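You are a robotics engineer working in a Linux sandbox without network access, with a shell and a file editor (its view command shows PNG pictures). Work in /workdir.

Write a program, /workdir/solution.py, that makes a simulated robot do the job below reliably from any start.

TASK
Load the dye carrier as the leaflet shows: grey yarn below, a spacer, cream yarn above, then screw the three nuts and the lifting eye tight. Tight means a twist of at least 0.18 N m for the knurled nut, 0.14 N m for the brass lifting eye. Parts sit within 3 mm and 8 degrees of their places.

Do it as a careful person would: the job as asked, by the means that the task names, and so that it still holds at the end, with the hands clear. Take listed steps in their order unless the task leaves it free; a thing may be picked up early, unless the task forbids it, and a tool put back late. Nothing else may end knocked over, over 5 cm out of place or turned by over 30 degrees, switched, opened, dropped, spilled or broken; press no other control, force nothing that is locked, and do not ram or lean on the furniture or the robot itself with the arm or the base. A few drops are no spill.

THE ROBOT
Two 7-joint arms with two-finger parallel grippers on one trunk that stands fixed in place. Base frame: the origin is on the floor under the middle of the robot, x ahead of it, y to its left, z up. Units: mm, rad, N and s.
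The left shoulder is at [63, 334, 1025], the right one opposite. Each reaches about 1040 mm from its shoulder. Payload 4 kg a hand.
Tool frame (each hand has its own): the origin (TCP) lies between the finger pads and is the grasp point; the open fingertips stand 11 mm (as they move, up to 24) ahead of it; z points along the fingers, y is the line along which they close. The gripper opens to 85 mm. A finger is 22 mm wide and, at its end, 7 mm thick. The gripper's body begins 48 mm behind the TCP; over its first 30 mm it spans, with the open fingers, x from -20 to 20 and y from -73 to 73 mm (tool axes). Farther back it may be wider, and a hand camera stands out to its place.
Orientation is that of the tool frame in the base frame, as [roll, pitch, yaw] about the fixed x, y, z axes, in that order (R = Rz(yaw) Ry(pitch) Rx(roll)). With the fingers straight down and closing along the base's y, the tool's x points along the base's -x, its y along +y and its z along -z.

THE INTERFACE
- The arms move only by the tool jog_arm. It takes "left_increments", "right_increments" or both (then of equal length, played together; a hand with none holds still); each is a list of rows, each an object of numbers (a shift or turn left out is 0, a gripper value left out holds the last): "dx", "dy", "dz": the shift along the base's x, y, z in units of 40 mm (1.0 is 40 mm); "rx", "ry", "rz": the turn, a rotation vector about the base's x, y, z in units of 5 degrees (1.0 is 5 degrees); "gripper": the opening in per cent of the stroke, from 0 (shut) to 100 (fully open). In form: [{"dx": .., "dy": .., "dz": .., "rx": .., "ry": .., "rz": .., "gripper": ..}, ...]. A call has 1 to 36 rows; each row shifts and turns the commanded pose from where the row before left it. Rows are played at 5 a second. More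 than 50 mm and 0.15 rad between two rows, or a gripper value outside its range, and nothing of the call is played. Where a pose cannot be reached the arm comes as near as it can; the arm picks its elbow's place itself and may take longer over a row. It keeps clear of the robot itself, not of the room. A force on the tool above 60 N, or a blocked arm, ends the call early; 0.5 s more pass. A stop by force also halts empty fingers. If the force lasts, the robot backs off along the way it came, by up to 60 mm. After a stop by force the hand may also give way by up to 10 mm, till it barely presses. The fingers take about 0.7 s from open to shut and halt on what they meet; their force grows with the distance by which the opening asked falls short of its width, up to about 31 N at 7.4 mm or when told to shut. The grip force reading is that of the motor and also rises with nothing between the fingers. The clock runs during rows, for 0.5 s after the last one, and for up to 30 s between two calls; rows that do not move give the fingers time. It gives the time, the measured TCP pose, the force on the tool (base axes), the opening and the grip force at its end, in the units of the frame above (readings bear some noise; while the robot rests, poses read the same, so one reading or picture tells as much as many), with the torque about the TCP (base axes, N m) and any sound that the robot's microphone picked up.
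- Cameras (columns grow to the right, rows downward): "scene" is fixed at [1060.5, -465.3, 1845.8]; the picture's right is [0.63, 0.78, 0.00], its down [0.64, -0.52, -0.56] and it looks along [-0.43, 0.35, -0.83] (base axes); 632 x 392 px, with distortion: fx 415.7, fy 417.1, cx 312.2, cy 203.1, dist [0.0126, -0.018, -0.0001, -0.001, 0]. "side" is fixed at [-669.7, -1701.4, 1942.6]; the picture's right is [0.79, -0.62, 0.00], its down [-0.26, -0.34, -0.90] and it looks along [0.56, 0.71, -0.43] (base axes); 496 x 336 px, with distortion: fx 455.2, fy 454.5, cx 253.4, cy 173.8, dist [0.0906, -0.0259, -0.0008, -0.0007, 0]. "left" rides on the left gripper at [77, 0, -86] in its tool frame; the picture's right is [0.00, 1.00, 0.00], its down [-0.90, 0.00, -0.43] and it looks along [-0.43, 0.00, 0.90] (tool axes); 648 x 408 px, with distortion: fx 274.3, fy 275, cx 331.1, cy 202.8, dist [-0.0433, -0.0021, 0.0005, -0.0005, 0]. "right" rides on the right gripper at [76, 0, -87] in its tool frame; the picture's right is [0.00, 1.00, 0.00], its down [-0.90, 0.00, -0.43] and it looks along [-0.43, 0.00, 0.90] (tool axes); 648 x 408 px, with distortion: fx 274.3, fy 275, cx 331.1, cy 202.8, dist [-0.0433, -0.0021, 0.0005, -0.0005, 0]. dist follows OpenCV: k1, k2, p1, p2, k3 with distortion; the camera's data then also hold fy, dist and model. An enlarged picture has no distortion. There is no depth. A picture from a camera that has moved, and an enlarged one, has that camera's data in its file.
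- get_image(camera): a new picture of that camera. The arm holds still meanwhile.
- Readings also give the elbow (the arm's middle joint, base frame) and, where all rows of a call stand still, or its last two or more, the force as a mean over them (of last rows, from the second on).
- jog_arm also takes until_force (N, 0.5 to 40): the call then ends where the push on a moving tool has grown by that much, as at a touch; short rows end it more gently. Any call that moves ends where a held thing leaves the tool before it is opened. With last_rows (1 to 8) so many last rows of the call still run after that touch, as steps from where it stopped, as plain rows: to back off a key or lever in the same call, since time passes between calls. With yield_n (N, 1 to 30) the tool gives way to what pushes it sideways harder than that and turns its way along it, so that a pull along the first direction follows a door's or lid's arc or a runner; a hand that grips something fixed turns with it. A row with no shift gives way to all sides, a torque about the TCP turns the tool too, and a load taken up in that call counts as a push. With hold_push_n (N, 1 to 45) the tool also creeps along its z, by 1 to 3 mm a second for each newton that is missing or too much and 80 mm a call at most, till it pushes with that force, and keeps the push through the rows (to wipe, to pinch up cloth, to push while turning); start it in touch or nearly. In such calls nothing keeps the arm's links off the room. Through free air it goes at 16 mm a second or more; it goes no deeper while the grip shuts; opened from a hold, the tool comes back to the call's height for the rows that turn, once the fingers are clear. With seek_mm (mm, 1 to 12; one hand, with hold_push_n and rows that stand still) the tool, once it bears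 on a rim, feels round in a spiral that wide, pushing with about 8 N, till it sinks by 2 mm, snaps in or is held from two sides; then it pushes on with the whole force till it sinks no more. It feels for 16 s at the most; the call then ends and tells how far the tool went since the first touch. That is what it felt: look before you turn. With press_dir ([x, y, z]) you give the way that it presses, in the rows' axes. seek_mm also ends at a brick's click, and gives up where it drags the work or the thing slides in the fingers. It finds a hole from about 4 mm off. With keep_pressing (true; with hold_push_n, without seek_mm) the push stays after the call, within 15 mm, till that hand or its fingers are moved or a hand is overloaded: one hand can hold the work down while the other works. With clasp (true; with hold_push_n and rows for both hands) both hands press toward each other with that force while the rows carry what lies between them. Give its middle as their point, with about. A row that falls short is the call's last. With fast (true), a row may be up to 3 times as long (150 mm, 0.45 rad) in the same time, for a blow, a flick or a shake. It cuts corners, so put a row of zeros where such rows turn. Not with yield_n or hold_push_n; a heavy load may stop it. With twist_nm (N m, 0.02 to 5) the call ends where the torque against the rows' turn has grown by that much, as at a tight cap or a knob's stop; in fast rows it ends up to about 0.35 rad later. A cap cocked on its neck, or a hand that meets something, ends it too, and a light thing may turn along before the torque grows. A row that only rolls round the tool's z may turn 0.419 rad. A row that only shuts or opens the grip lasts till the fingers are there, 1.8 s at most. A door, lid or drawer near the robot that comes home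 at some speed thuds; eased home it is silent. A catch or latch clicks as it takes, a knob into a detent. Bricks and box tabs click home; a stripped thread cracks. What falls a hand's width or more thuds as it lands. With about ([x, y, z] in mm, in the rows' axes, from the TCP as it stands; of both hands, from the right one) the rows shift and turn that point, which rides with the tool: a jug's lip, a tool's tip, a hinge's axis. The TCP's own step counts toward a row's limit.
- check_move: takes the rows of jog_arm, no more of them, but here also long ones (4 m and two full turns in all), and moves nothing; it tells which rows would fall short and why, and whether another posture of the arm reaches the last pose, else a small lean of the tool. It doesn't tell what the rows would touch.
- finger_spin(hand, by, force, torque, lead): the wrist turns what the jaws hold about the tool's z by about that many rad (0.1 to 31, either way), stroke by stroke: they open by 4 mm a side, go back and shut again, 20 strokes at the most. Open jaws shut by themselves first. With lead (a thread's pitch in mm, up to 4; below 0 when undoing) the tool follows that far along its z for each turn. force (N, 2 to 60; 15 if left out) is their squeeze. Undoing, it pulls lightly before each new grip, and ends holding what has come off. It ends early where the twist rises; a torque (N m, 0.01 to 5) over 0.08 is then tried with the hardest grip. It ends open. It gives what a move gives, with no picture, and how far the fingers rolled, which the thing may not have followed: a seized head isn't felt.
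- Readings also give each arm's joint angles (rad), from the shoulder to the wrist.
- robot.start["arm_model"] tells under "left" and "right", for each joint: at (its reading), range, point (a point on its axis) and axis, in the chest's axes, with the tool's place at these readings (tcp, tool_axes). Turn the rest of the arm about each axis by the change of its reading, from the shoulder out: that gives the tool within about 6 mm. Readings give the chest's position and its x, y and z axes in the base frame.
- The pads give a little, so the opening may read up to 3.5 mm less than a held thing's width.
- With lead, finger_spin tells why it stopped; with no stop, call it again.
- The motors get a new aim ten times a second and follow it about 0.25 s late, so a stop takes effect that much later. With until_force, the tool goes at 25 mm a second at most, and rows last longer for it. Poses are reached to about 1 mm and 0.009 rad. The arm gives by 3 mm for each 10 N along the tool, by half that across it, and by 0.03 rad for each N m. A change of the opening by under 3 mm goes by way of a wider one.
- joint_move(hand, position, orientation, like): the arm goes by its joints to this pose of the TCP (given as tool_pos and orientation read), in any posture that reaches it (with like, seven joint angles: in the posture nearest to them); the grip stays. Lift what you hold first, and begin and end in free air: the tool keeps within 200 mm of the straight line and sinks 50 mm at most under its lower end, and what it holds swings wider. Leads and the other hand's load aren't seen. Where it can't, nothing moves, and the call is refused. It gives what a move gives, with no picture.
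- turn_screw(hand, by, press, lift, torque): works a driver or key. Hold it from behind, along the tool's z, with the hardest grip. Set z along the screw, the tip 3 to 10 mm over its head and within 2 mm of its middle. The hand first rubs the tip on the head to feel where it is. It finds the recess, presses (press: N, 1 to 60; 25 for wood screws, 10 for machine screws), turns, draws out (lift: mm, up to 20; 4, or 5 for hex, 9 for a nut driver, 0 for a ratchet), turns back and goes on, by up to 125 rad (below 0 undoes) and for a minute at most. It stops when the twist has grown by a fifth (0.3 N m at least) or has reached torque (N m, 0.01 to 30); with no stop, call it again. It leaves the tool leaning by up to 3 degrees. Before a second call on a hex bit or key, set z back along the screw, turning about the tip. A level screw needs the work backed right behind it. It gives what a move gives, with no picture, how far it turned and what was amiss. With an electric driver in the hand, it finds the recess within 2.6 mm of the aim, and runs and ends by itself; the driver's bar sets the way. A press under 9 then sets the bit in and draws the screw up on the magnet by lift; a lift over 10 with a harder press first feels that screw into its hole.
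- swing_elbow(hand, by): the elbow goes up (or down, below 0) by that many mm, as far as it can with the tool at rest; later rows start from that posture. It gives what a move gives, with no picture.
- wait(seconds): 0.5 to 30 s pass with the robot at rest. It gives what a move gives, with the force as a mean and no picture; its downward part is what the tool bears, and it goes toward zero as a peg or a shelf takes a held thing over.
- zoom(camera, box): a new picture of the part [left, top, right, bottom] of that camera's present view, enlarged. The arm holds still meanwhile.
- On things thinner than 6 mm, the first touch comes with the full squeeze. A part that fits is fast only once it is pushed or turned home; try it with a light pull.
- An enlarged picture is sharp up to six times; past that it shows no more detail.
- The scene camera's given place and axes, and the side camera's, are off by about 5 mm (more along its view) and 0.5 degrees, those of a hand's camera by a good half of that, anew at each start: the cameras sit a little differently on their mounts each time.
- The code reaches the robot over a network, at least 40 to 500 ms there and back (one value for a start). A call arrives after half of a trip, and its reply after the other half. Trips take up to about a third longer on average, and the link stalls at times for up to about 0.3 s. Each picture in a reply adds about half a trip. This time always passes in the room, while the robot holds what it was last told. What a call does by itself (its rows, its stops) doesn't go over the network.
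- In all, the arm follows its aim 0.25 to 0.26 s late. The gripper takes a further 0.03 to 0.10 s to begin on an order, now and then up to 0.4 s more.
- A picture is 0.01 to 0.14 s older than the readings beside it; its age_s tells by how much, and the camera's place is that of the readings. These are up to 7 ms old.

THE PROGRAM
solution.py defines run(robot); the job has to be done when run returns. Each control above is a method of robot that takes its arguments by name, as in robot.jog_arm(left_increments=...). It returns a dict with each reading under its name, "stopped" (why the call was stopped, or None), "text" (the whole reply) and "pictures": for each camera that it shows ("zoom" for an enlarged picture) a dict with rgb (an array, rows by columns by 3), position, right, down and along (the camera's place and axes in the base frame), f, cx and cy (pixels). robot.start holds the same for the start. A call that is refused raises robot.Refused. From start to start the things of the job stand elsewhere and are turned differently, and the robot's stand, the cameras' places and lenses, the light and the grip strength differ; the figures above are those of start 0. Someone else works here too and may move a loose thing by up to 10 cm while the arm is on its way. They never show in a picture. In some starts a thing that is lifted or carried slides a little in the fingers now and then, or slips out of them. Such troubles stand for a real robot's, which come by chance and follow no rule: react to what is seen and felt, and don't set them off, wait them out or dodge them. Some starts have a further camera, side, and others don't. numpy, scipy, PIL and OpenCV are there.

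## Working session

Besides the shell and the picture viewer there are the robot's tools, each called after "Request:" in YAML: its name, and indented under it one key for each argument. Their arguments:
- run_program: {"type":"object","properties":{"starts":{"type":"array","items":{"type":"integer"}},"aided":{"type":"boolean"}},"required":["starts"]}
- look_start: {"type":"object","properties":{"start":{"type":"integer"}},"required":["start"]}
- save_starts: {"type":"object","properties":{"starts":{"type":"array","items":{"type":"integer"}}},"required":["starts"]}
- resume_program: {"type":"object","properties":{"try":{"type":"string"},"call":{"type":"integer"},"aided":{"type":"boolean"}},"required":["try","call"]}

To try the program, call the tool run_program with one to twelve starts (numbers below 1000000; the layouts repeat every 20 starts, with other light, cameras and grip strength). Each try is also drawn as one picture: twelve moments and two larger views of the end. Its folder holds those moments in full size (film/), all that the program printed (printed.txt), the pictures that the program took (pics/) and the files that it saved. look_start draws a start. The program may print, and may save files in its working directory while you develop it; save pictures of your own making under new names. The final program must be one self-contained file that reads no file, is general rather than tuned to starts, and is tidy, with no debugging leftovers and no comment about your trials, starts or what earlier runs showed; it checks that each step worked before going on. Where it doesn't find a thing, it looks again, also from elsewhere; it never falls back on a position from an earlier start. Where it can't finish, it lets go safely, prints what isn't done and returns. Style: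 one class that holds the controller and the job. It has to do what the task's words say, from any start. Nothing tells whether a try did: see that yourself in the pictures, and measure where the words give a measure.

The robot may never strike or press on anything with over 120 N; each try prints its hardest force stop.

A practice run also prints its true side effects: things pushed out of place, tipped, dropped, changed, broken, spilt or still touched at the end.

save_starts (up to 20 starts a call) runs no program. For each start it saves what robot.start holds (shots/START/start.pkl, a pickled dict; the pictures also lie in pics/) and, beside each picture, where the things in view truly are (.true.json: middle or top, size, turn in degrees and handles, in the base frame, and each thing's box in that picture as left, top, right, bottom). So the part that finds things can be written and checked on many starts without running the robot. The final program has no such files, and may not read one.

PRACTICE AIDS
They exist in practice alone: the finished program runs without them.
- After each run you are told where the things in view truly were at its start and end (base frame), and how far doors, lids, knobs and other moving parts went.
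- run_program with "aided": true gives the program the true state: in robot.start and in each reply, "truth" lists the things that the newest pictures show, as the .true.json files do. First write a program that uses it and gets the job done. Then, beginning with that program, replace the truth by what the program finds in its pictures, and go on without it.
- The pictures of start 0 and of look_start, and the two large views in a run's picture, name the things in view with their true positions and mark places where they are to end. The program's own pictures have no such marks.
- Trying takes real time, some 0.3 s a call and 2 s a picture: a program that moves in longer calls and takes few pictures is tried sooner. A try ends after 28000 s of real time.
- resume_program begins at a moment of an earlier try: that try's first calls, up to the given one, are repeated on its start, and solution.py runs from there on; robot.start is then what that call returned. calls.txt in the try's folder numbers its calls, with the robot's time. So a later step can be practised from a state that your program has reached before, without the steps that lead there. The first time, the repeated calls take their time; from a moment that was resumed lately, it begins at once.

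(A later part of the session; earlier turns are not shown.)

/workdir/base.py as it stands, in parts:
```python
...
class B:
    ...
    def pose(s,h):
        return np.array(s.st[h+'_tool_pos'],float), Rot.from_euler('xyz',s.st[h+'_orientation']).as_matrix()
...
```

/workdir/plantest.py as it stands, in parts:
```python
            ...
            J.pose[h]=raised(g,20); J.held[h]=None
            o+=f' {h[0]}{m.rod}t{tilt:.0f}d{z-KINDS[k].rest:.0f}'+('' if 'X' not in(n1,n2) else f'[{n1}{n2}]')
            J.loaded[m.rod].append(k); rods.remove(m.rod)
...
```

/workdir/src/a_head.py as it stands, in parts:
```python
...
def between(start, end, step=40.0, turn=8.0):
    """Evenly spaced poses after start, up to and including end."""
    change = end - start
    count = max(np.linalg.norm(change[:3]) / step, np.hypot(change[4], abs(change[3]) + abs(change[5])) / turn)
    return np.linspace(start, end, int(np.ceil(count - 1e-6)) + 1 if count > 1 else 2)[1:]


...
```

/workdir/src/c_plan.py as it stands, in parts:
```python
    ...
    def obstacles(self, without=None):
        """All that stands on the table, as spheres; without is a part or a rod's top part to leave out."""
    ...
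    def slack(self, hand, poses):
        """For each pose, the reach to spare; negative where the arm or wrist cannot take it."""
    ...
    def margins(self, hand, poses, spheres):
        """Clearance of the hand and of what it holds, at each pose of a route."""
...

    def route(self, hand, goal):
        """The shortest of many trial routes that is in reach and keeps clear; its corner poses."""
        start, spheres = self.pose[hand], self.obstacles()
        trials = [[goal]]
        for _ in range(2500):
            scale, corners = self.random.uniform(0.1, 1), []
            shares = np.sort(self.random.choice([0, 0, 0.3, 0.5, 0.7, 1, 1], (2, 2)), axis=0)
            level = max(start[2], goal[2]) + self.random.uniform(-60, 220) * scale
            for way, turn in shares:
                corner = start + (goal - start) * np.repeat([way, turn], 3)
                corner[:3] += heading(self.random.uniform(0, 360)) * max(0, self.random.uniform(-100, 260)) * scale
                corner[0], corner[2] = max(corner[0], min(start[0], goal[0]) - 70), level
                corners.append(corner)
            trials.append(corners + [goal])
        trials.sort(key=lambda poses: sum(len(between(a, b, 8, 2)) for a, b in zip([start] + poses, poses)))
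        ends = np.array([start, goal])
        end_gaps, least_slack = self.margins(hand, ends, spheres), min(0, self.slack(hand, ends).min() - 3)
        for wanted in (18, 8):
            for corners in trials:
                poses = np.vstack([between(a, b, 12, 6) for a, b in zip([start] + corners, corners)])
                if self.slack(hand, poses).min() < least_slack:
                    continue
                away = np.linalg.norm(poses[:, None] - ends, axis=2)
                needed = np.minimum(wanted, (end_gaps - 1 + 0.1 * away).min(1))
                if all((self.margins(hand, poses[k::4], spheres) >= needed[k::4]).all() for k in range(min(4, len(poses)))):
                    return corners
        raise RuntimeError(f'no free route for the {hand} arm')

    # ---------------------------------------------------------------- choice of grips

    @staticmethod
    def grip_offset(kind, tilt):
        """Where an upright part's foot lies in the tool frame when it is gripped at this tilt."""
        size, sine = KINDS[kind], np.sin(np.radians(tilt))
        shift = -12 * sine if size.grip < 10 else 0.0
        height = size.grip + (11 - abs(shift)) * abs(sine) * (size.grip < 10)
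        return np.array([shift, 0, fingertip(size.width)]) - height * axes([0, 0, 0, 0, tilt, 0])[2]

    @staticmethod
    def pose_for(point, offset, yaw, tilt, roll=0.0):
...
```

```bash
cd /workdir && python3 - <<'E'
s=open('src/c_plan.py').read()
a=s.index("    def route("); b=s.index("    # ---------------------------------------------------------------- choice of grips")
s=s[:a]+'''    def route(self, hand, goal):
        """The corner poses of a short route that stays in reach and keeps clear of things."""
        spheres, ends = self.obstacles(), np.array([self.pose[hand], goal])
        end_gaps, least_slack = self.margins(hand, ends, spheres), min(0, self.slack(hand, ends).min() - 3)

        def free(first, second):
            poses = between(first, second, 10, 5)
            away = np.linalg.norm(poses[:, None] - ends, axis=2)
            needed = np.minimum(wanted, (end_gaps - 2 + 0.05 * away).min(1))
            return self.slack(hand, poses).min() >= least_slack and all(
                (self.margins(hand, poses[k::4], spheres) >= needed[k::4]).all() for k in range(min(4, len(poses))))

        def length(poses):
            return np.linalg.norm(np.diff(poses, axis=0) * [1, 1, 1, 4, 4, 4], axis=1).sum()

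        wanted = 18
        if free(*ends):
            return [goal]
        trees, found = ([[ends[0]]], [[goal]]), []
        spread = np.array([70, 70, 60, 25, 0 if self.held[hand] else 8, 0])
        for count in range(4000):
            wanted = 18 if count < 1200 or found else 8
            grown, other = trees[count % 2], trees[1 - count % 2]
            branch = grown[int(len(grown) * self.random.uniform() ** 2)]
            corner = branch[-1] + (self.random.normal(size=6) + [0, 0, 0.8, 0, 0, 0]) * spread * self.random.uniform(0.2, 1.3)
            if corner[0] > ends[:, 0].min() - 90 and free(branch[-1], corner):
                grown.append(branch + [corner])
                partner = other[self.random.integers(len(other))]
                if free(corner, partner[-1]):
                    poses = (grown[-1] + partner[::-1])[::-1 if count % 2 else 1]
                    for k in range(len(poses) - 2, 0, -1):
                        if free(poses[k - 1], poses[k + 1]):
                            del poses[k]
                    found.append(poses)
            if len(found) >= 10 or (found and count > 500):
                return min(found, key=length)[1:]
        raise RuntimeError(f'no free route for the {hand} arm')

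'''+s[b:]
open('src/c_plan.py','w').write(s)
s=open('plantest.py').read()
s=s.replace("('' if 'X' not in(n1,n2) else f'[{n1}{n2}]')","f'[{n1}{n2}]'")
open('plantest.py','w').write(s)
E
export OMP_NUM_THREADS=1; python3 plantest.py 0 11 7 > /tmp/p1 2>&1 & python3 plantest.py 2 19 16 > /tmp/p2 2>&1; wait; cat /tmp/p1 /tmp/p2
```

```text
0 [660.0, -170.0]: |g l1t36d0[33] r2t29d0[12] r0t8d36[23] |s l1t22d4[12] r2t22d4[23] r0t8d16[22] |c r2t0d0[22] r1t8d0[13] r0t15d0[22] |n r2t0d0[22](rt0,115) r1t0d0[23](rt0,110) r0t8d0[32](rt8,90) |e r3t8d0[22](rt8,110) 28s
11 [660.0, 30.0]: |g l2t29d0[12] l1t29d0[22] l0t15d40[12] |s l1t8d8[22] r2t8d8[12] l0t15d20[22] |c r2t8d0[12] r1t22d0[13] r0t22d16[22] |n r2t8d0[22](rt8,110) r1t15d0[22](lt0,115) r0t22d0[23](lt22,65) |e r3t22d0[32](rt29,110) 26s
7 [660, -70]: |g l1t29d0[22] r2t29d0[23] r0t15d40[22] |s r2t0d8[32] l1t15d4[12] r0t15d20[13] |c r2t0d0[22] r1t8d0[12] r0t15d0[12] |n r2t0d0[12](rt0,110) r1t8d0[24](lt29,140) r0t15d0[23](rt15,70) |e r3t8d0[22](rt15,110) 25s
2 [610.0, -120.0]: |g r2t36d0[22] l1t29d0[32] r0t-10d36[14] |s r2t0d8[32] l1t8d8[22] r0t8d12[22] |c r2t0d0[22] r1t0d0[23] r0t8d0[22] |n r2t0d0[22](rt0,115) r1t8d0[33](rt0,110) r0t8d0[32](rt0,110) |e l3t22d0[12](rt0,110) 31s
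19 [660.0, -20.0]: |g l1t29d0[12] l2t36d0[12] r0t15d44[13] |s l1t8d8[23] l2t22d4[22] r0t15d20[12] |c r2t8d0[22] r1t15d0[13] r0t15d0[22] |n r2t8d0[22](rt0,110) l1t8d0[13](lt8,110) r0t22d0[12](rt22,60) |e l3t15d0[13](lt29,110) 26s
16 [560.0, 30.0]: |g l2t36d0[22] l1t29d0[23] l0t8d36[12] |s l0t0d8[23] l1t0d8[22] l2t-20d4[13] |c r2t0d0[12] r0t8d0[23] r1t8d0[22] |n r1t0d0[22](rt0,110) r2t0d0[22](rt0,115) l0t0d0[13](lt0,115) |e l3t0d0[32](lt0,110) 31s
```

```bash
cd /workdir && cat src/a_head.py src/b_arms.py src/c_plan.py src/d_stub.py src/e_job.py > solution.py; python3 -c "import solution"
```

```text
(no output)
```

Request:
run_program:
  starts: [0,1,2,3,5,7,11,12,14,16,18,19]
  aided: true

```text
start 0: the program ran to its end; ended at 8013 s after 3628 calls; force stops 0; side effects: none; picture: runs/013_start0/film.png
truly, at the start (base frame, mm): grey yarn package middle [788.0, 158.0, 874.0], turned 81.0 degrees; cream yarn package middle [693.0, -18.0, 874.0], turned -165.0 degrees; orange spacer middle [769.0, -10.0, 856.0], turned -63.0 degrees; grey yarn package middle [599.0, 13.0, 874.0], turned -96.0 degrees; cream yarn package middle [725.0, -452.0, 874.0], turned 163.0 degrees; orange spacer middle [601.0, 117.0, 856.0], turned -59.0 degrees; grey yarn package middle [705.0, 100.0, 874.0], turned -82.0 degrees; cream yarn package middle [633.0, -545.0, 874.0], turned -52.0 degrees; orange spacer middle [531.0, 98.0, 856.0], turned -135.0 degrees; knurled nut middle [625.0, -326.0, 859.0], turned -55.0 degrees; knurled nut middle [632.0, -413.0, 859.0], turned -120.0 degrees; knurled nut middle [533.0, -422.0, 859.0], turned -38.0 degrees; brass lifting eye middle [500.0, -138.0, 875.0], turned -46.0 degrees; dye carrier middle [660.0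, -170.0, 939.0], turned -90.0 degrees
truly, at the end (base frame, mm): grey yarn package middle [638.0, -126.0, 898.0], turned 34.0 degrees; cream yarn package middle [710.0, -172.0, 958.0], turned -178.0 degrees; orange spacer middle [633.0, -213.0, 928.0], turned -78.0 degrees; grey yarn package middle [710.0, -172.0, 898.0], turned -118.0 degrees; cream yarn package middle [637.0, -127.0, 958.0], turned 159.0 degrees; orange spacer middle [710.0, -173.0, 928.0], turned -88.0 degrees; grey yarn package middle [633.0, -213.0, 898.0], turned -106.0 degrees; cream yarn package middle [634.0, -213.0, 958.0], turned -23.0 degrees; orange spacer middle [637.0, -126.0, 928.0], turned -147.0 degrees; knurled nut middle [710.0, -173.0, 991.0], turned -83.0 degrees; knurled nut middle [637.0, -126.0, 991.0], turned -99.0 degrees; knurled nut middle [634.0, -213.0, 991.0], turned -22.0 degrees; brass lifting eye middle [660.0, -170.0, 1041.0], turned 16.0 degrees; leaflet middle [619.0, 430.0, 983.0], turned -87.0 degrees
truly, parts that move: yarn scale tare button slides from 0 (shut) to 2 (open) mm: -0 at the start, -0 to -0 on the way, -0 at the end
tight {1, 2, 3}

start 1: the program ran to its end; ended at 2371 s after 1005 calls; force stops 0; side effects: none; picture: runs/013_start1/film.png
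truly, at the start (base frame, mm): grey yarn package middle [778.0, 104.0, 874.0], turned 144.0 degrees; cream yarn package middle [520.0, -152.0, 874.0], turned 5.0 degrees; orange spacer middle [644.0, -41.0, 856.0], turned -1.0 degrees; grey yarn package middle [571.0, 95.0, 874.0], turned -169.0 degrees; cream yarn package middle [817.0, -284.0, 874.0], turned 101.0 degrees; orange spacer middle [731.0, -37.0, 856.0], turned 61.0 degrees; grey yarn package middle [654.0, 65.0, 874.0], turned -135.0 degrees; cream yarn package middle [667.0, -474.0, 874.0], turned 102.0 degrees; orange spacer middle [569.0, 2.0, 856.0], turned 117.0 degrees; knurled nut middle [706.0, -297.0, 859.0], turned 148.0 degrees; knurled nut middle [634.0, -395.0, 859.0], turned -9.0 degrees; knurled nut middle [541.0, -313.0, 859.0], turned 4.0 degrees; brass lifting eye middle [593.0, -461.0, 875.0], turned 23.0 degrees; dye carrier middle [660.0, -170.0, 939.0], turned -90.0 degrees
truly, at the end (base frame, mm): grey yarn package middle [635.0, -126.0, 898.0], turned 112.0 degrees; cream yarn package middle [709.0, -171.0, 958.0], turned -3.0 degrees; orange spacer middle [636.0, -126.0, 928.0], turned -69.0 degrees; grey yarn package middle [709.0, -170.0, 898.0], turned 165.0 degrees; cream yarn package middle [635.0, -126.0, 958.0], turned 87.0 degrees; orange spacer middle [634.0, -212.0, 928.0], turned 54.0 degrees; grey yarn package middle [634.0, -212.0, 898.0], turned -149.0 degrees; cream yarn package middle [634.0, -213.0, 958.0], turned 126.0 degrees; orange spacer middle [710.0, -170.0, 928.0], turned 94.0 degrees; knurled nut middle [710.0, -170.0, 991.0], turned 156.0 degrees; knurled nut middle [635.0, -126.0, 991.0], turned -8.0 degrees; knurled nut middle [634.0,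 -213.0, 991.0], turned 3.0 degrees; brass lifting eye middle [660.0, -170.0, 1041.0], turned 12.0 degrees; leaflet middle [618.0, 416.0, 983.0], turned -85.0 degrees
truly, parts that move: yarn scale tare button slides from 0 (shut) to 2 (open) mm: -0 at the start, -0 to -0 on the way, -0 at the end
tight {0, 1, 2, 3}

start 2: the program ran to its end; ended at 1100 s after 534 calls; force stops 0; side effects: none; picture: runs/013_start2/film.png
truly, at the start (base frame, mm): grey yarn package middle [562.0, 163.0, 874.0], turned -136.0 degrees; cream yarn package middle [474.0, -198.0, 874.0], turned 91.0 degrees; orange spacer middle [475.0, -36.0, 856.0], turned -148.0 degrees; grey yarn package middle [697.0, 48.0, 874.0], turned -11.0 degrees; cream yarn package middle [620.0, -543.0, 874.0], turned -67.0 degrees; orange spacer middle [608.0, 67.0, 856.0], turned -122.0 degrees; grey yarn package middle [728.0, 231.0, 874.0], turned 57.0 degrees; cream yarn package middle [669.0, -333.0, 874.0], turned -4.0 degrees; orange spacer middle [684.0, 136.0, 856.0], turned 68.0 degrees; knurled nut middle [756.0, -127.0, 859.0], turned -37.0 degrees; knurled nut middle [736.0, -231.0, 859.0], turned -61.0 degrees; knurled nut middle [559.0, -344.0, 859.0], turned 121.0 degrees; brass lifting eye middle [479.0, 165.0, 875.0], turned -165.0 degrees; leaflet middle [551.0, 436.0, 983.0], turned -88.0 degrees; dye carrier middle [610.0, -120.0, 939.0], turned -90.0 degrees
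truly, at the end (base frame, mm): grey yarn package middle [660.0, -120.0, 898.0], turned 117.0 degrees; cream yarn package middle [584.0, -163.0, 958.0], turned 91.0 degrees; orange spacer middle [585.0, -164.0, 928.0], turned -167.0 degrees; grey yarn package middle [584.0, -163.0, 898.0], turned -5.0 degrees; cream yarn package middle [660.0, -120.0, 958.0], turned -26.0 degrees; orange spacer middle [660.0, -121.0, 928.0], turned -127.0 degrees; grey yarn package middle [585.0, -77.0, 898.0], turned -23.0 degrees; cream yarn package middle [585.0, -77.0, 958.0], turned -19.0 degrees; orange spacer middle [586.0, -77.0, 928.0], turned 46.0 degrees; knurled nut middle [660.0, -120.0, 991.0], turned -60.0 degrees; knurled nut middle [585.0, -77.0, 991.0], turned -39.0 degrees; knurled nut middle [585.0, -163.0, 991.0], turned 126.0 degrees; brass lifting eye middle [610.0, -120.0, 1041.0], turned 152.0 degrees; leaflet middle [551.0, 436.0, 983.0], turned -88.0 degrees
truly, parts that move: yarn scale tare button slides from 0 (shut) to 2 (open) mm: -0 at the start, -0 to -0 on the way, -0 at the end; lint roller drum turns from 0 (shut) to 360 (open) degrees: -0 at the start, -0 to -0 on the way, -0 at the end
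tight {0, 1, 2, 3}

start 3: the program ran to its end; ended at 1380 s after 654 calls; force stops 0; side effects: none; picture: runs/013_start3/film.png
truly, at the start (base frame, mm): grey yarn package middle [491.0, 66.0, 874.0], turned 159.0 degrees; cream yarn package middle [634.0, -355.0, 874.0], turned 1.0 degrees; orange spacer middle [516.0, 217.0, 856.0], turned -77.0 degrees; grey yarn package middle [585.0, 78.0, 874.0], turned -104.0 degrees; cream yarn package middle [621.0, -232.0, 874.0], turned 53.0 degrees; orange spacer middle [691.0, -128.0, 856.0], turned -152.0 degrees; grey yarn package middle [667.0, 137.0, 874.0], turned 74.0 degrees; cream yarn package middle [452.0, -429.0, 874.0], turned 66.0 degrees; orange spacer middle [748.0, 326.0, 856.0], turned -148.0 degrees; knurled nut middle [429.0, -157.0, 859.0], turned 147.0 degrees; knurled nut middle [536.0, -464.0, 859.0], turned -71.0 degrees; knurled nut middle [558.0, -355.0, 859.0], turned -61.0 degrees; brass lifting eye middle [421.0, -216.0, 875.0], turned -169.0 degrees; dye carrier middle [560.0, -70.0, 939.0], turned -90.0 degrees
truly, at the end (base frame, mm): grey yarn package middle [610.0, -70.0, 898.0], turned 139.0 degrees; cream yarn package middle [610.0, -70.0, 958.0], turned 27.0 degrees; orange spacer middle [536.0, -26.0, 928.0], turned -21.0 degrees; grey yarn package middle [534.0, -113.0, 898.0], turned -99.0 degrees; cream yarn package middle [535.0, -27.0, 958.0], turned 116.0 degrees; orange spacer middle [610.0, -70.0, 928.0], turned -136.0 degrees; grey yarn package middle [536.0, -26.0, 898.0], turned 53.0 degrees; cream yarn package middle [534.0, -112.0, 958.0], turned 102.0 degrees; orange spacer middle [534.0, -113.0, 928.0], turned -179.0 degrees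; knurled nut middle [534.0, -113.0, 991.0], turned 88.0 degrees; knurled nut middle [610.0, -71.0, 991.0], turned -46.0 degrees; knurled nut middle [536.0, -26.0, 991.0], turned -40.0 degrees; brass lifting eye middle [560.0, -70.0, 1041.0], turned -149.0 degrees; leaflet middle [529.0, 499.0, 983.0], turned -92.0 degrees
truly, parts that move: yarn scale tare button slides from 0 (shut) to 2 (open) mm: -0 at the start, -0 to -0 on the way, -0 at the end
tight {0, 1, 2, 3}

start 5: the program ran to its end; ended at 1181 s after 592 calls; force stops 0; side effects: none; picture: runs/013_start5/film.png
truly, at the start (base frame, mm): grey yarn package middle [767.0, 351.0, 874.0], turned -94.0 degrees; cream yarn package middle [768.0, -125.0, 874.0], turned -91.0 degrees; orange spacer middle [599.0, 205.0, 856.0], turned 167.0 degrees; grey yarn package middle [491.0, 266.0, 874.0], turned 148.0 degrees; cream yarn package middle [527.0, -215.0, 874.0], turned 97.0 degrees; orange spacer middle [697.0, 117.0, 856.0], turned 179.0 degrees; grey yarn package middle [686.0, 202.0, 874.0], turned 119.0 degrees; cream yarn package middle [606.0, -274.0, 874.0], turned -109.0 degrees; orange spacer middle [450.0, 83.0, 856.0], turned -109.0 degrees; knurled nut middle [524.0, 143.0, 859.0], turned -160.0 degrees; knurled nut middle [448.0, -223.0, 859.0], turned -139.0 degrees; knurled nut middle [548.0, -370.0, 859.0], turned -16.0 degrees; brass lifting eye middle [470.0, -43.0, 875.0], turned 53.0 degrees; dye carrier middle [610.0, -20.0, 939.0], turned -90.0 degrees; leaflet middle [559.0, 569.0, 983.0], turned -87.0 degrees
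truly, at the end (base frame, mm): grey yarn package middle [585.0, -63.0, 898.0], turned -123.0 degrees; cream yarn package middle [660.0, -20.0, 958.0], turned -90.0 degrees; orange spacer middle [585.0, 23.0, 928.0], turned 149.0 degrees; grey yarn package middle [660.0, -21.0, 898.0], turned 147.0 degrees; cream yarn package middle [585.0, 23.0, 958.0], turned 76.0 degrees; orange spacer middle [585.0, -63.0, 928.0], turned -153.0 degrees; grey yarn package middle [585.0, 24.0, 898.0], turned 100.0 degrees; cream yarn package middle [585.0, -63.0, 958.0], turned -88.0 degrees; orange spacer middle [660.0, -20.0, 928.0], turned -132.0 degrees; knurled nut middle [585.0, 23.0, 991.0], turned -178.0 degrees; knurled nut middle [660.0, -21.0, 991.0], turned -141.0 degrees; knurled nut middle [585.0, -63.0, 991.0], turned 2.0 degrees; brass lifting eye middle [507.0, -54.0, 860.0], turned 75.0 degrees; leaflet middle [559.0, 569.0, 983.0], turned -87.0 degrees
truly, parts that move: yarn scale tare button slides from 0 (shut) to 2 (open) mm: -0 at the start, -0 to -0 on the way, -0 at the end
Stopped: a lifting eye could not be put in its place
tight {0, 1, 2}

start 7: the program ran to its end; ended at 1377 s after 621 calls; force stops 0; side effects: none; picture: runs/013_start7/film.png
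truly, at the start (base frame, mm): grey yarn package middle [831.0, -93.0, 874.0], turned 179.0 degrees; cream yarn package middle [539.0, -409.0, 874.0], turned 99.0 degrees; orange spacer middle [522.0, -231.0, 856.0], turned 151.0 degrees; grey yarn package middle [556.0, 160.0, 874.0], turned -21.0 degrees; cream yarn package middle [514.0, -104.0, 874.0], turned -41.0 degrees; orange spacer middle [580.0, 62.0, 856.0], turned 43.0 degrees; grey yarn package middle [622.0, 252.0, 874.0], turned 28.0 degrees; cream yarn package middle [606.0, -242.0, 874.0], turned -82.0 degrees; orange spacer middle [665.0, 106.0, 856.0], turned -37.0 degrees; knurled nut middle [708.0, -210.0, 859.0], turned 34.0 degrees; knurled nut middle [650.0, -481.0, 859.0], turned -117.0 degrees; knurled nut middle [721.0, -322.0, 859.0], turned 30.0 degrees; brass lifting eye middle [585.0, -329.0, 875.0], turned -80.0 degrees; leaflet middle [615.0, 529.0, 983.0], turned -89.0 degrees; wad of wool waste middle [545.0, -655.0, 857.0], turned 10.0 degrees
truly, at the end (base frame, mm): grey yarn package middle [636.0, -113.0, 898.0], turned -176.0 degrees; cream yarn package middle [710.0, -70.0, 958.0], turned 117.0 degrees; orange spacer middle [710.0, -69.0, 928.0], turned 135.0 degrees; grey yarn package middle [710.0, -69.0, 898.0], turned -65.0 degrees; cream yarn package middle [635.0, -27.0, 958.0], turned -71.0 degrees; orange spacer middle [636.0, -114.0, 928.0], turned 23.0 degrees; grey yarn package middle [635.0, -27.0, 898.0], turned -46.0 degrees; cream yarn package middle [635.0, -113.0, 958.0], turned -71.0 degrees; orange spacer middle [634.0, -27.0, 928.0], turned -39.0 degrees; knurled nut middle [635.0, -27.0, 991.0], turned 40.0 degrees; knurled nut middle [710.0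, -69.0, 991.0], turned -103.0 degrees; knurled nut middle [636.0, -113.0, 991.0], turned 32.0 degrees; brass lifting eye middle [660.0, -70.0, 1041.0], turned 23.0 degrees; leaflet middle [615.0, 529.0, 983.0], turned -89.0 degrees
truly, parts that move: yarn scale tare button slides from 0 (shut) to 2 (open) mm: -0 at the start, -0 to -0 on the way, -0 at the end
tight {0, 1, 2, 3}

start 11: the program ran to its end; ended at 1277 s after 563 calls; force stops 0; side effects: none; picture: runs/013_start11/film.png
truly, at the start (base frame, mm): grey yarn package middle [743.0, 216.0, 874.0], turned 44.0 degrees; cream yarn package middle [787.0, -98.0, 874.0], turned 75.0 degrees; orange spacer middle [672.0, 312.0, 856.0], turned 30.0 degrees; grey yarn package middle [520.0, 192.0, 874.0], turned 175.0 degrees; cream yarn package middle [665.0, -186.0, 874.0], turned -96.0 degrees; orange spacer middle [515.0, 74.0, 856.0], turned -18.0 degrees; grey yarn package middle [534.0, 295.0, 874.0], turned 40.0 degrees; cream yarn package middle [644.0, -366.0, 874.0], turned 155.0 degrees; orange spacer middle [633.0, 228.0, 856.0], turned 135.0 degrees; knurled nut middle [645.0, -109.0, 859.0], turned 147.0 degrees; knurled nut middle [538.0, -286.0, 859.0], turned 23.0 degrees; knurled nut middle [530.0, -182.0, 859.0], turned 47.0 degrees; brass lifting eye middle [549.0, -85.0, 875.0], turned -88.0 degrees; dye carrier middle [660.0, 30.0, 939.0], turned -90.0 degrees
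truly, at the end (base frame, mm): grey yarn package middle [636.0, 73.0, 898.0], turned 28.0 degrees; cream yarn package middle [710.0, 29.0, 958.0], turned 76.0 degrees; orange spacer middle [710.0, 29.0, 928.0], turned 32.0 degrees; grey yarn package middle [710.0, 29.0, 898.0], turned -171.0 degrees; cream yarn package middle [636.0, 73.0, 958.0], turned -115.0 degrees; orange spacer middle [635.0, -13.0, 928.0], turned -41.0 degrees; grey yarn package middle [635.0, -13.0, 898.0], turned 74.0 degrees; cream yarn package middle [635.0, -13.0, 958.0], turned -168.0 degrees; orange spacer middle [635.0, 73.0, 928.0], turned 122.0 degrees; knurled nut middle [710.0, 30.0, 991.0], turned 140.0 degrees; knurled nut middle [635.0, 73.0, 991.0], turned 48.0 degrees; knurled nut middle [635.0, -13.0, 991.0], turned 64.0 degrees; brass lifting eye middle [660.0, 30.0, 1041.0], turned -142.0 degrees; leaflet middle [590.0, 620.0, 983.0], turned -89.0 degrees; wad of wool waste middle [545.0, -555.0, 857.0], turned 10.0 degrees
truly, parts that move: yarn scale tare button slides from 0 (shut) to 2 (open) mm: -0 at the start, -0 to -0 on the way, -0 at the end
tight {0, 1, 2, 3}

start 12: the program ran to its end; ended at 1219 s after 562 calls; force stops 0; side effects: none; picture: runs/013_start12/film.png
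truly, at the start (base frame, mm): grey yarn package middle [473.0, -183.0, 874.0], turned 175.0 degrees; cream yarn package middle [747.0, -217.0, 874.0], turned 80.0 degrees; orange spacer middle [685.0, 108.0, 856.0], turned 46.0 degrees; grey yarn package middle [465.0, -81.0, 874.0], turned -109.0 degrees; cream yarn package middle [601.0, -256.0, 874.0], turned -153.0 degrees; orange spacer middle [467.0, 147.0, 856.0], turned -130.0 degrees; grey yarn package middle [562.0, 137.0, 874.0], turned -75.0 degrees; cream yarn package middle [508.0, -260.0, 874.0], turned 152.0 degrees; orange spacer middle [566.0, 28.0, 856.0], turned 137.0 degrees; knurled nut middle [638.0, -540.0, 859.0], turned 25.0 degrees; knurled nut middle [635.0, -357.0, 859.0], turned -59.0 degrees; knurled nut middle [577.0, -453.0, 859.0], turned 75.0 degrees; brass lifting eye middle [500.0, 5.0, 875.0], turned 77.0 degrees; dye carrier middle [610.0, -120.0, 939.0], turned -90.0 degrees
truly, at the end (base frame, mm): grey yarn package middle [584.0, -163.0, 898.0], turned -162.0 degrees; cream yarn package middle [660.0, -120.0, 958.0], turned 90.0 degrees; orange spacer middle [585.0, -77.0, 928.0], turned 28.0 degrees; grey yarn package middle [660.0, -120.0, 898.0], turned -121.0 degrees; cream yarn package middle [584.0, -163.0, 958.0], turned -117.0 degrees; orange spacer middle [660.0, -121.0, 928.0], turned -147.0 degrees; grey yarn package middle [586.0, -77.0, 898.0], turned -113.0 degrees; cream yarn package middle [586.0, -76.0, 958.0], turned 128.0 degrees; orange spacer middle [584.0, -163.0, 928.0], turned 123.0 degrees; knurled nut middle [660.0, -121.0, 991.0], turned 72.0 degrees; knurled nut middle [585.0, -77.0, 991.0], turned -40.0 degrees; knurled nut middle [585.0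, -163.0, 991.0], turned 95.0 degrees; brass lifting eye middle [610.0, -120.0, 1041.0], turned 20.0 degrees; leaflet middle [563.0, 441.0, 983.0], turned -94.0 degrees
truly, parts that move: yarn scale tare button slides from 0 (shut) to 2 (open) mm: -0 at the start, -0 to -0 on the way, -0 at the end
tight {0, 1, 2, 3}

start 14: the program ran to its end; ended at 1353 s after 617 calls; force stops 0; side effects: none; picture: runs/013_start14/film.png
truly, at the start (base frame, mm): grey yarn package middle [552.0, -208.0, 874.0], turned 39.0 degrees; cream yarn package middle [650.0, -217.0, 874.0], turned 93.0 degrees; orange spacer middle [590.0, 91.0, 856.0], turned 2.0 degrees; grey yarn package middle [677.0, 196.0, 874.0], turned -97.0 degrees; cream yarn package middle [551.0, -512.0, 874.0], turned 51.0 degrees; orange spacer middle [543.0, 214.0, 856.0], turned -83.0 degrees; grey yarn package middle [658.0, 102.0, 874.0], turned -165.0 degrees; cream yarn package middle [493.0, -319.0, 874.0], turned -89.0 degrees; orange spacer middle [731.0, 106.0, 856.0], turned -97.0 degrees; knurled nut middle [490.0, 101.0, 859.0], turned -165.0 degrees; knurled nut middle [572.0, -298.0, 859.0], turned -162.0 degrees; knurled nut middle [755.0, -163.0, 859.0], turned -176.0 degrees; brass lifting eye middle [472.0, -8.0, 875.0], turned -124.0 degrees; dye carrier middle [610.0, -70.0, 939.0], turned -90.0 degrees; leaflet middle [561.0, 531.0, 983.0], turned -90.0 degrees
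truly, at the end (base frame, mm): grey yarn package middle [659.0, -70.0, 898.0], turned 47.0 degrees; cream yarn package middle [660.0, -71.0, 958.0], turned 104.0 degrees; orange spacer middle [660.0, -70.0, 928.0], turned -15.0 degrees; grey yarn package middle [585.0, -26.0, 898.0], turned -119.0 degrees; cream yarn package middle [585.0, -27.0, 958.0], turned 65.0 degrees; orange spacer middle [585.0, -26.0, 928.0], turned -107.0 degrees; grey yarn package middle [585.0, -113.0, 898.0], turned -146.0 degrees; cream yarn package middle [584.0, -114.0, 958.0], turned -69.0 degrees; orange spacer middle [585.0, -113.0, 928.0], turned -66.0 degrees; knurled nut middle [585.0, -27.0, 991.0], turned 172.0 degrees; knurled nut middle [585.0, -113.0, 991.0], turned -152.0 degrees; knurled nut middle [660.0, -71.0, 991.0], turned -180.0 degrees; brass lifting eye middle [610.0, -70.0, 1041.0], turned -157.0 degrees; leaflet middle [561.0, 531.0, 983.0], turned -90.0 degrees
truly, parts that move: yarn scale tare button slides from 0 (shut) to 2 (open) mm: -0 at the start, -0 to -0 on the way, -0 at the end
tight {0, 1, 2, 3}

start 16: the program ran to its end; ended at 1161 s after 522 calls; force stops 0; side effects: none; picture: runs/013_start16/film.png
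truly, at the start (base frame, mm): grey yarn package middle [400.0, 283.0, 874.0], turned 55.0 degrees; cream yarn package middle [528.0, -132.0, 874.0], turned -101.0 degrees; orange spacer middle [497.0, 185.0, 856.0], turned 13.0 degrees; grey yarn package middle [655.0, 359.0, 874.0], turned 137.0 degrees; cream yarn package middle [468.0, -238.0, 874.0], turned -13.0 degrees; orange spacer middle [535.0, 381.0, 856.0], turned 3.0 degrees; grey yarn package middle [580.0, 266.0, 874.0], turned 175.0 degrees; cream yarn package middle [604.0, -318.0, 874.0], turned 167.0 degrees; orange spacer middle [671.0, 198.0, 856.0], turned -126.0 degrees; knurled nut middle [506.0, -332.0, 859.0], turned 84.0 degrees; knurled nut middle [411.0, -30.0, 859.0], turned -117.0 degrees; knurled nut middle [615.0, -239.0, 859.0], turned -19.0 degrees; brass lifting eye middle [414.0, -105.0, 875.0], turned 135.0 degrees; dye carrier middle [560.0, 30.0, 939.0], turned -90.0 degrees
truly, at the end (base frame, mm): grey yarn package middle [610.0, 30.0, 898.0], turned 34.0 degrees; cream yarn package middle [611.0, 30.0, 958.0], turned -92.0 degrees; orange spacer middle [610.0, 30.0, 928.0], turned 3.0 degrees; grey yarn package middle [535.0, 74.0, 898.0], turned 106.0 degrees; cream yarn package middle [535.0, 74.0, 958.0], turned -37.0 degrees; orange spacer middle [535.0, -13.0, 928.0], turned -71.0 degrees; grey yarn package middle [535.0, -13.0, 898.0], turned -143.0 degrees; cream yarn package middle [535.0, -14.0, 958.0], turned -161.0 degrees; orange spacer middle [536.0, 74.0, 928.0], turned -137.0 degrees; knurled nut middle [535.0, 74.0, 991.0], turned 98.0 degrees; knurled nut middle [610.0, 30.0, 991.0], turned -110.0 degrees; knurled nut middle [535.0, -13.0, 991.0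], turned -2.0 degrees; brass lifting eye middle [560.0, 30.0, 1041.0], turned 144.0 degrees; leaflet middle [504.0, 638.0, 983.0], turned -89.0 degrees; wad of wool waste middle [445.0, -555.0, 857.0], turned 10.0 degrees; wad of wool waste middle [500.0, -585.0, 857.0], turned -40.0 degrees
truly, parts that move: yarn scale tare button slides from 0 (shut) to 2 (open) mm: -0 at the start, -0 to -0 on the way, -0 at the end
tight {0, 1, 2, 3}

start 18: the program ran to its end; ended at 1320 s after 534 calls; force stops 0; side effects: none; picture: runs/013_start18/film.png
truly, at the start (base frame, mm): grey yarn package middle [770.0, -64.0, 874.0], turned -35.0 degrees; cream yarn package middle [562.0, -405.0, 874.0], turned -74.0 degrees; orange spacer middle [648.0, -152.0, 856.0], turned 130.0 degrees; grey yarn package middle [587.0, 287.0, 874.0], turned 86.0 degrees; cream yarn package middle [475.0, -178.0, 874.0], turned -74.0 degrees; orange spacer middle [466.0, 222.0, 856.0], turned -88.0 degrees; grey yarn package middle [716.0, 147.0, 874.0], turned 49.0 degrees; cream yarn package middle [679.0, -246.0, 874.0], turned -73.0 degrees; orange spacer middle [740.0, 339.0, 856.0], turned 169.0 degrees; knurled nut middle [547.0, 146.0, 859.0], turned 123.0 degrees; knurled nut middle [476.0, 97.0, 859.0], turned -162.0 degrees; knurled nut middle [485.0, -407.0, 859.0], turned -70.0 degrees; brass lifting eye middle [573.0, -295.0, 875.0], turned 36.0 degrees; dye carrier middle [610.0, -20.0, 939.0], turned -90.0 degrees
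truly, at the end (base frame, mm): grey yarn package middle [585.0, -63.0, 898.0], turned -19.0 degrees; cream yarn package middle [660.0, -21.0, 958.0], turned -65.0 degrees; orange spacer middle [585.0, -64.0, 928.0], turned 137.0 degrees; grey yarn package middle [585.0, 24.0, 898.0], turned -10.0 degrees; cream yarn package middle [585.0, 23.0, 958.0], turned -101.0 degrees; orange spacer middle [585.0, 24.0, 928.0], turned -107.0 degrees; grey yarn package middle [660.0, -20.0, 898.0], turned 54.0 degrees; cream yarn package middle [585.0, -63.0, 958.0], turned -51.0 degrees; orange spacer middle [660.0, -20.0, 928.0], turned 144.0 degrees; knurled nut middle [585.0, 23.0, 991.0], turned 101.0 degrees; knurled nut middle [660.0, -20.0, 991.0], turned -177.0 degrees; knurled nut middle [585.0, -63.0, 991.0], turned -54.0 degrees; brass lifting eye middle [610.0, -20.0, 1041.0], turned 31.0 degrees; leaflet middle [561.0, 563.0, 983.0], turned -89.0 degrees; wad of wool waste middle [495.0, -605.0, 857.0], turned 10.0 degrees
truly, parts that move: yarn scale tare button slides from 0 (shut) to 2 (open) mm: -0 at the start, -0 to -0 on the way, -0 at the end
tight {0, 1, 2, 3}

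start 19: the program ran to its end; ended at 1360 s after 590 calls; force stops 0; side effects: none; picture: runs/013_start19/film.png
truly, at the start (base frame, mm): grey yarn package middle [785.0, 233.0, 874.0], turned -105.0 degrees; cream yarn package middle [722.0, -157.0, 874.0], turned 80.0 degrees; orange spacer middle [516.0, -108.0, 856.0], turned 39.0 degrees; grey yarn package middle [647.0, 145.0, 874.0], turned -49.0 degrees; cream yarn package middle [693.0, -342.0, 874.0], turned 176.0 degrees; orange spacer middle [737.0, 120.0, 856.0], turned 153.0 degrees; grey yarn package middle [522.0, 216.0, 874.0], turned 157.0 degrees; cream yarn package middle [528.0, -238.0, 874.0], turned 118.0 degrees; orange spacer middle [676.0, 263.0, 856.0], turned -177.0 degrees; knurled nut middle [523.0, 66.0, 859.0], turned 156.0 degrees; knurled nut middle [606.0, -436.0, 859.0], turned -1.0 degrees; knurled nut middle [516.0, -354.0, 859.0], turned 28.0 degrees; brass lifting eye middle [544.0, 138.0, 875.0], turned 51.0 degrees; dye carrier middle [660.0, -20.0, 939.0], turned -90.0 degrees; leaflet middle [615.0, 555.0, 983.0], turned -88.0 degrees
truly, at the end (base frame, mm): grey yarn package middle [635.0, -63.0, 898.0], turned -114.0 degrees; cream yarn package middle [710.0, -20.0, 958.0], turned 78.0 degrees; orange spacer middle [710.0, -21.0, 928.0], turned 19.0 degrees; grey yarn package middle [636.0, 24.0, 898.0], turned -60.0 degrees; cream yarn package middle [636.0, 23.0, 958.0], turned 171.0 degrees; orange spacer middle [635.0, 23.0, 928.0], turned 138.0 degrees; grey yarn package middle [710.0, -20.0, 898.0], turned 119.0 degrees; cream yarn package middle [635.0, -64.0, 958.0], turned 129.0 degrees; orange spacer middle [635.0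, -63.0, 928.0], turned 170.0 degrees; knurled nut middle [636.0, 23.0, 991.0], turned -171.0 degrees; knurled nut middle [710.0, -21.0, 991.0], turned 25.0 degrees; knurled nut middle [635.0, -63.0, 991.0], turned 38.0 degrees; brass lifting eye middle [660.0, -20.0, 1041.0], turned -28.0 degrees; leaflet middle [615.0, 555.0, 983.0], turned -88.0 degrees
truly, parts that move: yarn scale tare button slides from 0 (shut) to 2 (open) mm: -0 at the start, -0 to -0 on the way, -0 at the end
tight {0, 1, 2, 3}
```

```bash
cd /workdir; for s in 0 1 2 3 5 7 11 12 14 16 18 19; do echo "== $s"; grep -E "SLID|NOT SEEN|TIPPED|CARRIER|HOLD|screwed| survey " runs/013_start$s/log.txt | cut -c1-150 | uniq -f1 | head -24 | tr '\n' ';'; echo; done
```

```text
== 0
42.2 survey 13;853.3 screwed 2515.223974984417 True;2199.3 screwed 3241.4452907493355 False;3351.1 screwed 1514.0800882588183 True;3354.7 CARRIER [ 659. -170.   -1.];4604.2 screwed 3245.14251301749 False;7803.9 screwed 3252.0398104313435 False;7824.6 CARRIER [ 660. -170.   -2.];8004.9 screwed 2147.2820808191927 True;
== 1
45.5 survey 13;551.5 screwed 2195.689327884955 True;1840.4 screwed 3240.526958813453 False;1925.9 screwed 81.77648521167285 True;1929.9 CARRIER [ 660. -170.   -1.];2146.0 screwed 2153.355116129666 True;2360.7 screwed 2149.602189465088 True;
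== 2
39.6 survey 13;339.9 SLID;504.1 screwed 2210.88493986837 True;550.8 survey 3;715.5 screwed 2159.839622163176 True;884.5 screwed 2175.458903595874 True;921.8 SLID;1089.4 screwed 2149.8333362402254 True;
== 3
40.0 survey 13;527.4 screwed 2136.7438458965594 True;1029.7 screwed 2497.9338504665407 True;1033.1 CARRIER [560. -70.  -1.];1200.3 screwed 2130.7774835777177 True;1372.2 screwed 2149.91892608912 True;
== 5
43.1 survey 13;220.8 SLID;518.4 screwed 2224.286049683608 True;703.5 screwed 2146.424278700606 True;1022.0 screwed 2268.426123040148 True;1072.4 TIPPED {'name': 'brass lifting eye', 'centre': [507.0, -54.0, 860.0], 'size': [34.0, 26.0, 50.0], 'yaw': 75.0, 'tilt': 105, 'foot_top_z': [841.;1072.4 survey 0;1098.4 TIPPED {'name': 'brass lifting eye', 'centre': [507.0, -54.0, 860.0], 'size': [34.0, 26.0, 50.0], 'yaw': 75.0, 'tilt': 105, 'foot_top_z': [841.;1098.4 survey 0;1123.8 TIPPED {'name': 'brass lifting eye', 'centre': [507.0, -54.0, 860.0], 'size': [34.0, 26.0, 50.0], 'yaw': 75.0, 'tilt': 105, 'foot_top_z': [841.;1123.8 survey 0;1149.2 TIPPED {'name': 'brass lifting eye', 'centre': [507.0, -54.0, 860.0], 'size': [34.0, 26.0, 50.0], 'yaw': 75.0, 'tilt': 105, 'foot_top_z': [841.;1149.2 survey 0;1178.0 TIPPED {'name': 'brass lifting eye', 'centre': [507.0, -54.0, 860.0], 'size': [34.0, 26.0, 50.0], 'yaw': 75.0, 'tilt': 105, 'foot_top_z': [841.;1178.0 survey 0;
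== 7
45.0 survey 13;102.7 SLID;137.9 CARRIER [660. -69.   1.];137.9 SLID;273.8 CARRIER [660. -70.   1.];307.0 SLID;606.5 screwed 2142.5014481045264 True;818.1 screwed 2261.0502470814627 True;1148.8 screwed 2363.9479490094695 True;1367.3 screwed 2147.443044590205 True;
== 11
41.8 survey 13;396.7 survey 4;596.3 screwed 2145.298515000618 True;787.1 screwed 2212.574147454072 True;1051.3 screwed 2125.3775459241574 True;1266.9 screwed 2155.962918942774 True;
== 12
41.7 survey 13;549.0 screwed 2217.5919682667723 True;735.7 screwed 2142.025110372203 True;788.0 survey 2;1016.5 screwed 2127.906594602848 True;1209.6 screwed 2146.882971528377 True;
== 14
41.6 survey 13;225.6 SLID;621.7 screwed 2298.2615082484763 True;908.6 screwed 2253.5097747837212 True;1160.5 screwed 2267.1729665947564 True;1344.7 screwed 2150.398518952366 True;
== 16
45.9 survey 13;542.6 screwed 2138.7167313541627 True;721.8 screwed 2219.7956135790837 True;777.5 survey 2;962.1 screwed 2203.295876279446 True;1149.6 screwed 2148.694413057077 True;
== 18
49.3 survey 13;581.0 screwed 2206.0259519347146 True;772.4 screwed 2130.781164251612 True;1081.6 screwed 2397.515314877734 True;1309.5 screwed 2150.192761707872 True;
== 19
43.3 survey 13;103.2 SLID;244.0 survey 10;300.3 SLID;622.1 screwed 2137.791260710099 True;828.2 screwed 2144.820287946066 True;1125.0 screwed 2492.531349349491 True;1129.0 CARRIER [660. -20.  -1.];1349.6 screwed 2159.60264239716 True;
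```

```bash
cd /workdir && f(){ sed -E 's/\[ +/[/g; s/ +/ /g; s/np.float64//g' | cut -c1-170; }; grep -n "screw " runs/013_start1/log.txt | f; awk '/screw /{n++} n==1' runs/013_start1/log.txt | f | sed -n '1,8p;34,50p'; echo; awk '/screw /{n++} n==2' runs/013_start1/log.txt | f | sed -n '1,4p;38,70p'
```

```text
53:393.0 screw namespace(cost=(25.84695652173913), hand='right', tilt=0, high=(116.45733686610502), low=(1.4573368661050239), axis=array([635. , -213.30127019, 850. ]))
104:587.1 screw namespace(cost=(27.042727272727273), hand='right', tilt=0, high=(-5.539520541613186), low=(-115.53952054161319), axis=array([635. , -126.69872981, 850. ])
330:1842.9 screw namespace(cost=(27.042727272727273), hand='right', tilt=0, high=(-5.539520541613186), low=(-115.53952054161319), axis=array([635. , -126.69872981, 850. ]
354:1955.3 screw namespace(cost=(52.14333333333334), hand='right', tilt=8, high=(48.743693278605875), low=(-41.256306721394125), axis=array([709.99238476, -170.87262032, 
411:2176.3 screw namespace(cost=(45.942727272727275), hand='right', tilt=8, high=(69.9183362216673), low=(-40.0816637783327), axis=array([660., -170., 850.]))
393.0 screw namespace(cost=(25.84695652173913), hand='right', tilt=0, high=(116.45733686610502), low=(1.4573368661050239), axis=array([635. , -213.30127019, 850. ]))
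402.6 turn 116 [635. -213.3 850. ] [0.1 0.1 0.3] [0.01 0.02 0.01] 27.1 13.5 
405.3 turn 1 [635. -213.4 850. ] [-0.7 0.4 -0.3] [-0.01 0.03 0.01] 27.1 13.1 
409.5 turn 116 [635. -213.4 850. ] [-3. -0.9 2.2] [0. -0.04 0.03] 27.7 16.6 
412.2 turn 1 [635. -213.4 850. ] [3.4 0.1 2.2] [0.02 -0.07 -0.02] 27.7 16.2 
416.6 turn 116 [635. -213.4 850. ] [0.3 -0.5 -0.4] [0.02 -0.02 0.04] 26.7 16.3 
419.3 turn 1 [635. -213.4 850. ] [-0.3 0.2 0.2] [-0.01 0.02 -0.02] 26.0 14.1 
423.0 turn 116 [635. -213.4 850. ] [-2.8 -1.4 -0.6] [0. 0.03 0.02] 28.0 19.7 
514.8 turn 116 [635. -213.5 850. ] [-1.3 1.1 1.1] [-0.01 0.1 -0.03] 26.7 19.0 
518.6 turn 1 [635. -213.4 850. ] [3.1 1.2 1.7] [0.03 0. 0.03] 26.1 17.1 
523.2 turn 116 [635. -213.4 850. ] [0.2 0.8 3.4] [-0.01 -0.01 0. ] 28.1 20.4 
527.0 turn 1 [635. -213.4 850. ] [0.6 0.2 2.3] [-0.04 0.04 0.03] 28.1 20.1 
530.9 turn 116 [635.1 -213.4 850. ] [0. 0.1 1.2] [0.04 -0.04 -0.01] 26.6 16.8 
534.6 turn 1 [635.1 -213.4 850. ] [-1.2 0.4 1.9] [-0.02 -0.01 0.08] 25.6 13.5 
539.0 turn 116 [635.1 -213.4 850. ] [-0.1 -0.2 -0.2] [0.03 0.01 0.02] 28.0 20.1 
540.3 turn 106 [635.1 -213.4 850. ] [0.4 -0.3 -0.6] [0.02 -0.01 0.03] 28.0 20.4 ght hand): the torque grew by the amount asked; th
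542.3 turn 116 [635.1 -213.4 850. ] [-0.2 0.6 -0.3] [0. 0.09 0.02] 27.7 33.5 
551.5 turn 102 [635.1 -213.4 850. ] [0.7 -0.8 0.2] [0.03 -0.05 0. ] 27.7 33.6 ight hand): the torque grew by the amount asked; t
551.5 screwed 2195.689327884955 True
555.3 seated [(array([0. , 0.3, 0. ]), 0)]
555.3 move nut ('right', 1, array([634., -395., 880., 14., 0., 0.]), array([634., -395., 850.]))
574.7 hold [-0.3 -0.9 0.6] 0
577.9 lower nut 142.3 139.4 [0. 0. 0.] [-1.9 -1.4 -0.7]
580.5 lower nut 143.7 139.4 [1.8 0. 0. ] [-1.4 -0.2 0.1]
583.3 lower nut 139.0 139.4 [0. 1.8 0. ] [-0.4 0.2 0.4]

587.1 screw namespace(cost=(27.042727272727273), hand='right', tilt=0, high=(-5.539520541613186), low=(-115.53952054161319), axis=array([635. , -126.69872981, 850. ]))
595.6 turn -6 [635. -126.8 850. ] [0.1 -0.4 0. ] [0.01 0.05 -0.03] 27.3 13.0 
598.4 turn -116 [635. -126.8 850. ] [-0.5 -0.7 0.9] [-0.02 -0.02 0.03] 26.1 9.2 
602.2 turn -6 [635. -126.8 850. ] [2.8 -1.2 0.4] [-0.12 -0.04 0.01] 28.0 19.7 
721.1 turn -6 [634.9 -126.5 850. ] [1.2 -0.4 0.2] [-0.02 0.01 0.01] 26.8 20.0 
724.6 turn -116 [635. -126.6 850. ] [1.2 -0.7 0.6] [-0.04 -0.1 0.01] 26.0 18.3 
729.1 turn -6 [635. -126.6 850. ] [0.1 -0.3 0.1] [0. 0.02 -0.01] 28.1 20.3 
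733.1 turn -107 [634.9 -126.6 850. ] [0.3 -0.7 0.8] [0.1 0.08 -0.12] 25.4 16.2 ight hand): the torque grew by the amount asked; t
737.1 turn -6 [634.9 -126.6 850. ] [2.5 0.7 -0.9] [0. -0.02 -0.01] 27.5 33.8 
746.6 turn -23 [635. -126.5 850. ] [0.9 -1. -0.1] [0.03 0.04 0.28] 26.2 33.4 
756.7 turn -6 [635. -126.5 850. ] [-0.3 0.2 0.6] [-0.03 0.04 0.03] 27.9 20.0 
758.3 turn -24 [635. -126.5 850. ] [0.5 -0.6 0. ] [-0.04 0.08 -0.01] 25.8 14.2 ght hand): the torque grew by the amount asked; th
761.0 turn -6 [635. -126.6 850. ] [-2.5 -1. 0.8] [-0.03 -0.03 -0.01] 27.8 34.1 
770.1 turn -23 [634.9 -126.6 850. ] [-0.1 -1.8 -0.2] [-0.07 -0.03 0.1 ] 26.2 33.2 
780.0 turn -6 [634.9 -126.7 850. ] [0.2 0.2 0.3] [0.07 0.02 0.01] 28.0 20.3 
781.6 turn -28 [634.9 -126.8 850. ] [-1.7 -0.3 0.8] [0.03 -0.01 0.03] 26.0 14.8 ght hand): the torque grew by the amount asked; th
784.0 turn -6 [634.9 -126.7 850. ] [0.5 2.2 -0.1] [-0.14 -0.05 0.05] 28.0 33.6 
794.3 turn -23 [634.9 -126.7 850. ] [0.6 0.2 -0.2] [0.12 -0.03 -0.13] 26.4 34.3 
804.5 turn -6 [634.9 -126.5 850. ] [0.3 0. 2.5] [-0.09 0.04 0.04] 28.3 19.8 
806.5 turn -28 [634.9 -126.6 850. ] [0.4 0.1 -0.1] [-0.05 0.01 0.03] 26.1 14.9 ght hand): the torque grew by the amount asked; th
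809.6 turn -6 [634.9 -126.7 850. ] [-0.6 1. 1.9] [-0.06 -0.04 0.12] 27.9 33.7 
818.0 turn -23 [634.9 -126.7 850. ] [-0.2 0.4 3.1] [-0.06 0.03 -0.1 ] 26.3 34.1 
828.0 turn -6 [634.9 -126.6 850. ] [2. 1.4 1.1] [-0.01 0.01 -0.01] 28.2 19.5 
829.8 turn -26 [634.9 -126.6 850. ] [0.7 0.2 0.3] [-0.1 0.01 -0.01] 25.8 12.9 ght hand): the torque grew by the amount asked; th
832.3 turn -6 [634.9 -126.6 850. ] [1.8 2.1 0.3] [-0.02 0.05 0. ] 27.8 33.7 
842.7 turn -23 [634.9 -126.5 850. ] [0.1 -0.3 0.8] [0. -0.01 -0.04] 26.6 33.7 
852.8 turn -6 [634.9 -126.6 850. ] [0.2 0.5 0. ] [-0.07 -0.02 0. ] 28.0 19.3 
854.8 turn -28 [634.9 -126.6 850. ] [0.2 0.9 -0.2] [-0.03 0.01 0.07] 26.1 14.8 ght hand): the torque grew by the amount asked; th
857.2 turn -6 [634.9 -126.6 850. ] [-0.5 -0.5 1.1] [0.16 0.01 0.04] 27.9 33.8 
868.7 turn -23 [634.9 -126.6 850. ] [-0.2 -0.6 -2. ] [0.1 -0.05 -0.11] 26.6 33.4 
879.4 turn -6 [634.9 -126.6 850. ] [2.9 -0.4 0.1] [0.07 -0.06 -0.03] 27.9 20.3 
881.2 turn -27 [635. -126.6 850. ] [0.1 -0.7 0.5] [-0.14 0.06 0.06] 26.1 14.1 ght hand): the torque grew by the amount asked; th
883.5 turn -6 [635. -126.5 850. ] [0.9 0. 0.5] [-0.05 -0.02 0.07] 27.9 34.2 
894.3 turn -23 [635. -126.5 850. ] [-0.3 0.6 2.4] [-0.02 -0.01 -0.1 ] 26.5 33.7 
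904.5 turn -6 [635. -126.5 850. ] [-0.1 0.6 -0.1] [-0.02 -0.04 0.05] 28.2 19.4 
906.3 turn -27 [635. -126.5 850. ] [-0.1 -0.7 -0.3] [-0.13 -0.03 -0.07] 25.6 13.5 ght hand): the torque grew by the amount asked; th
908.8 turn -6 [635. -126.5 850. ] [-0.5 -0.2 0.5] [0.06 0.08 0.13] 27.9 34.2 
```

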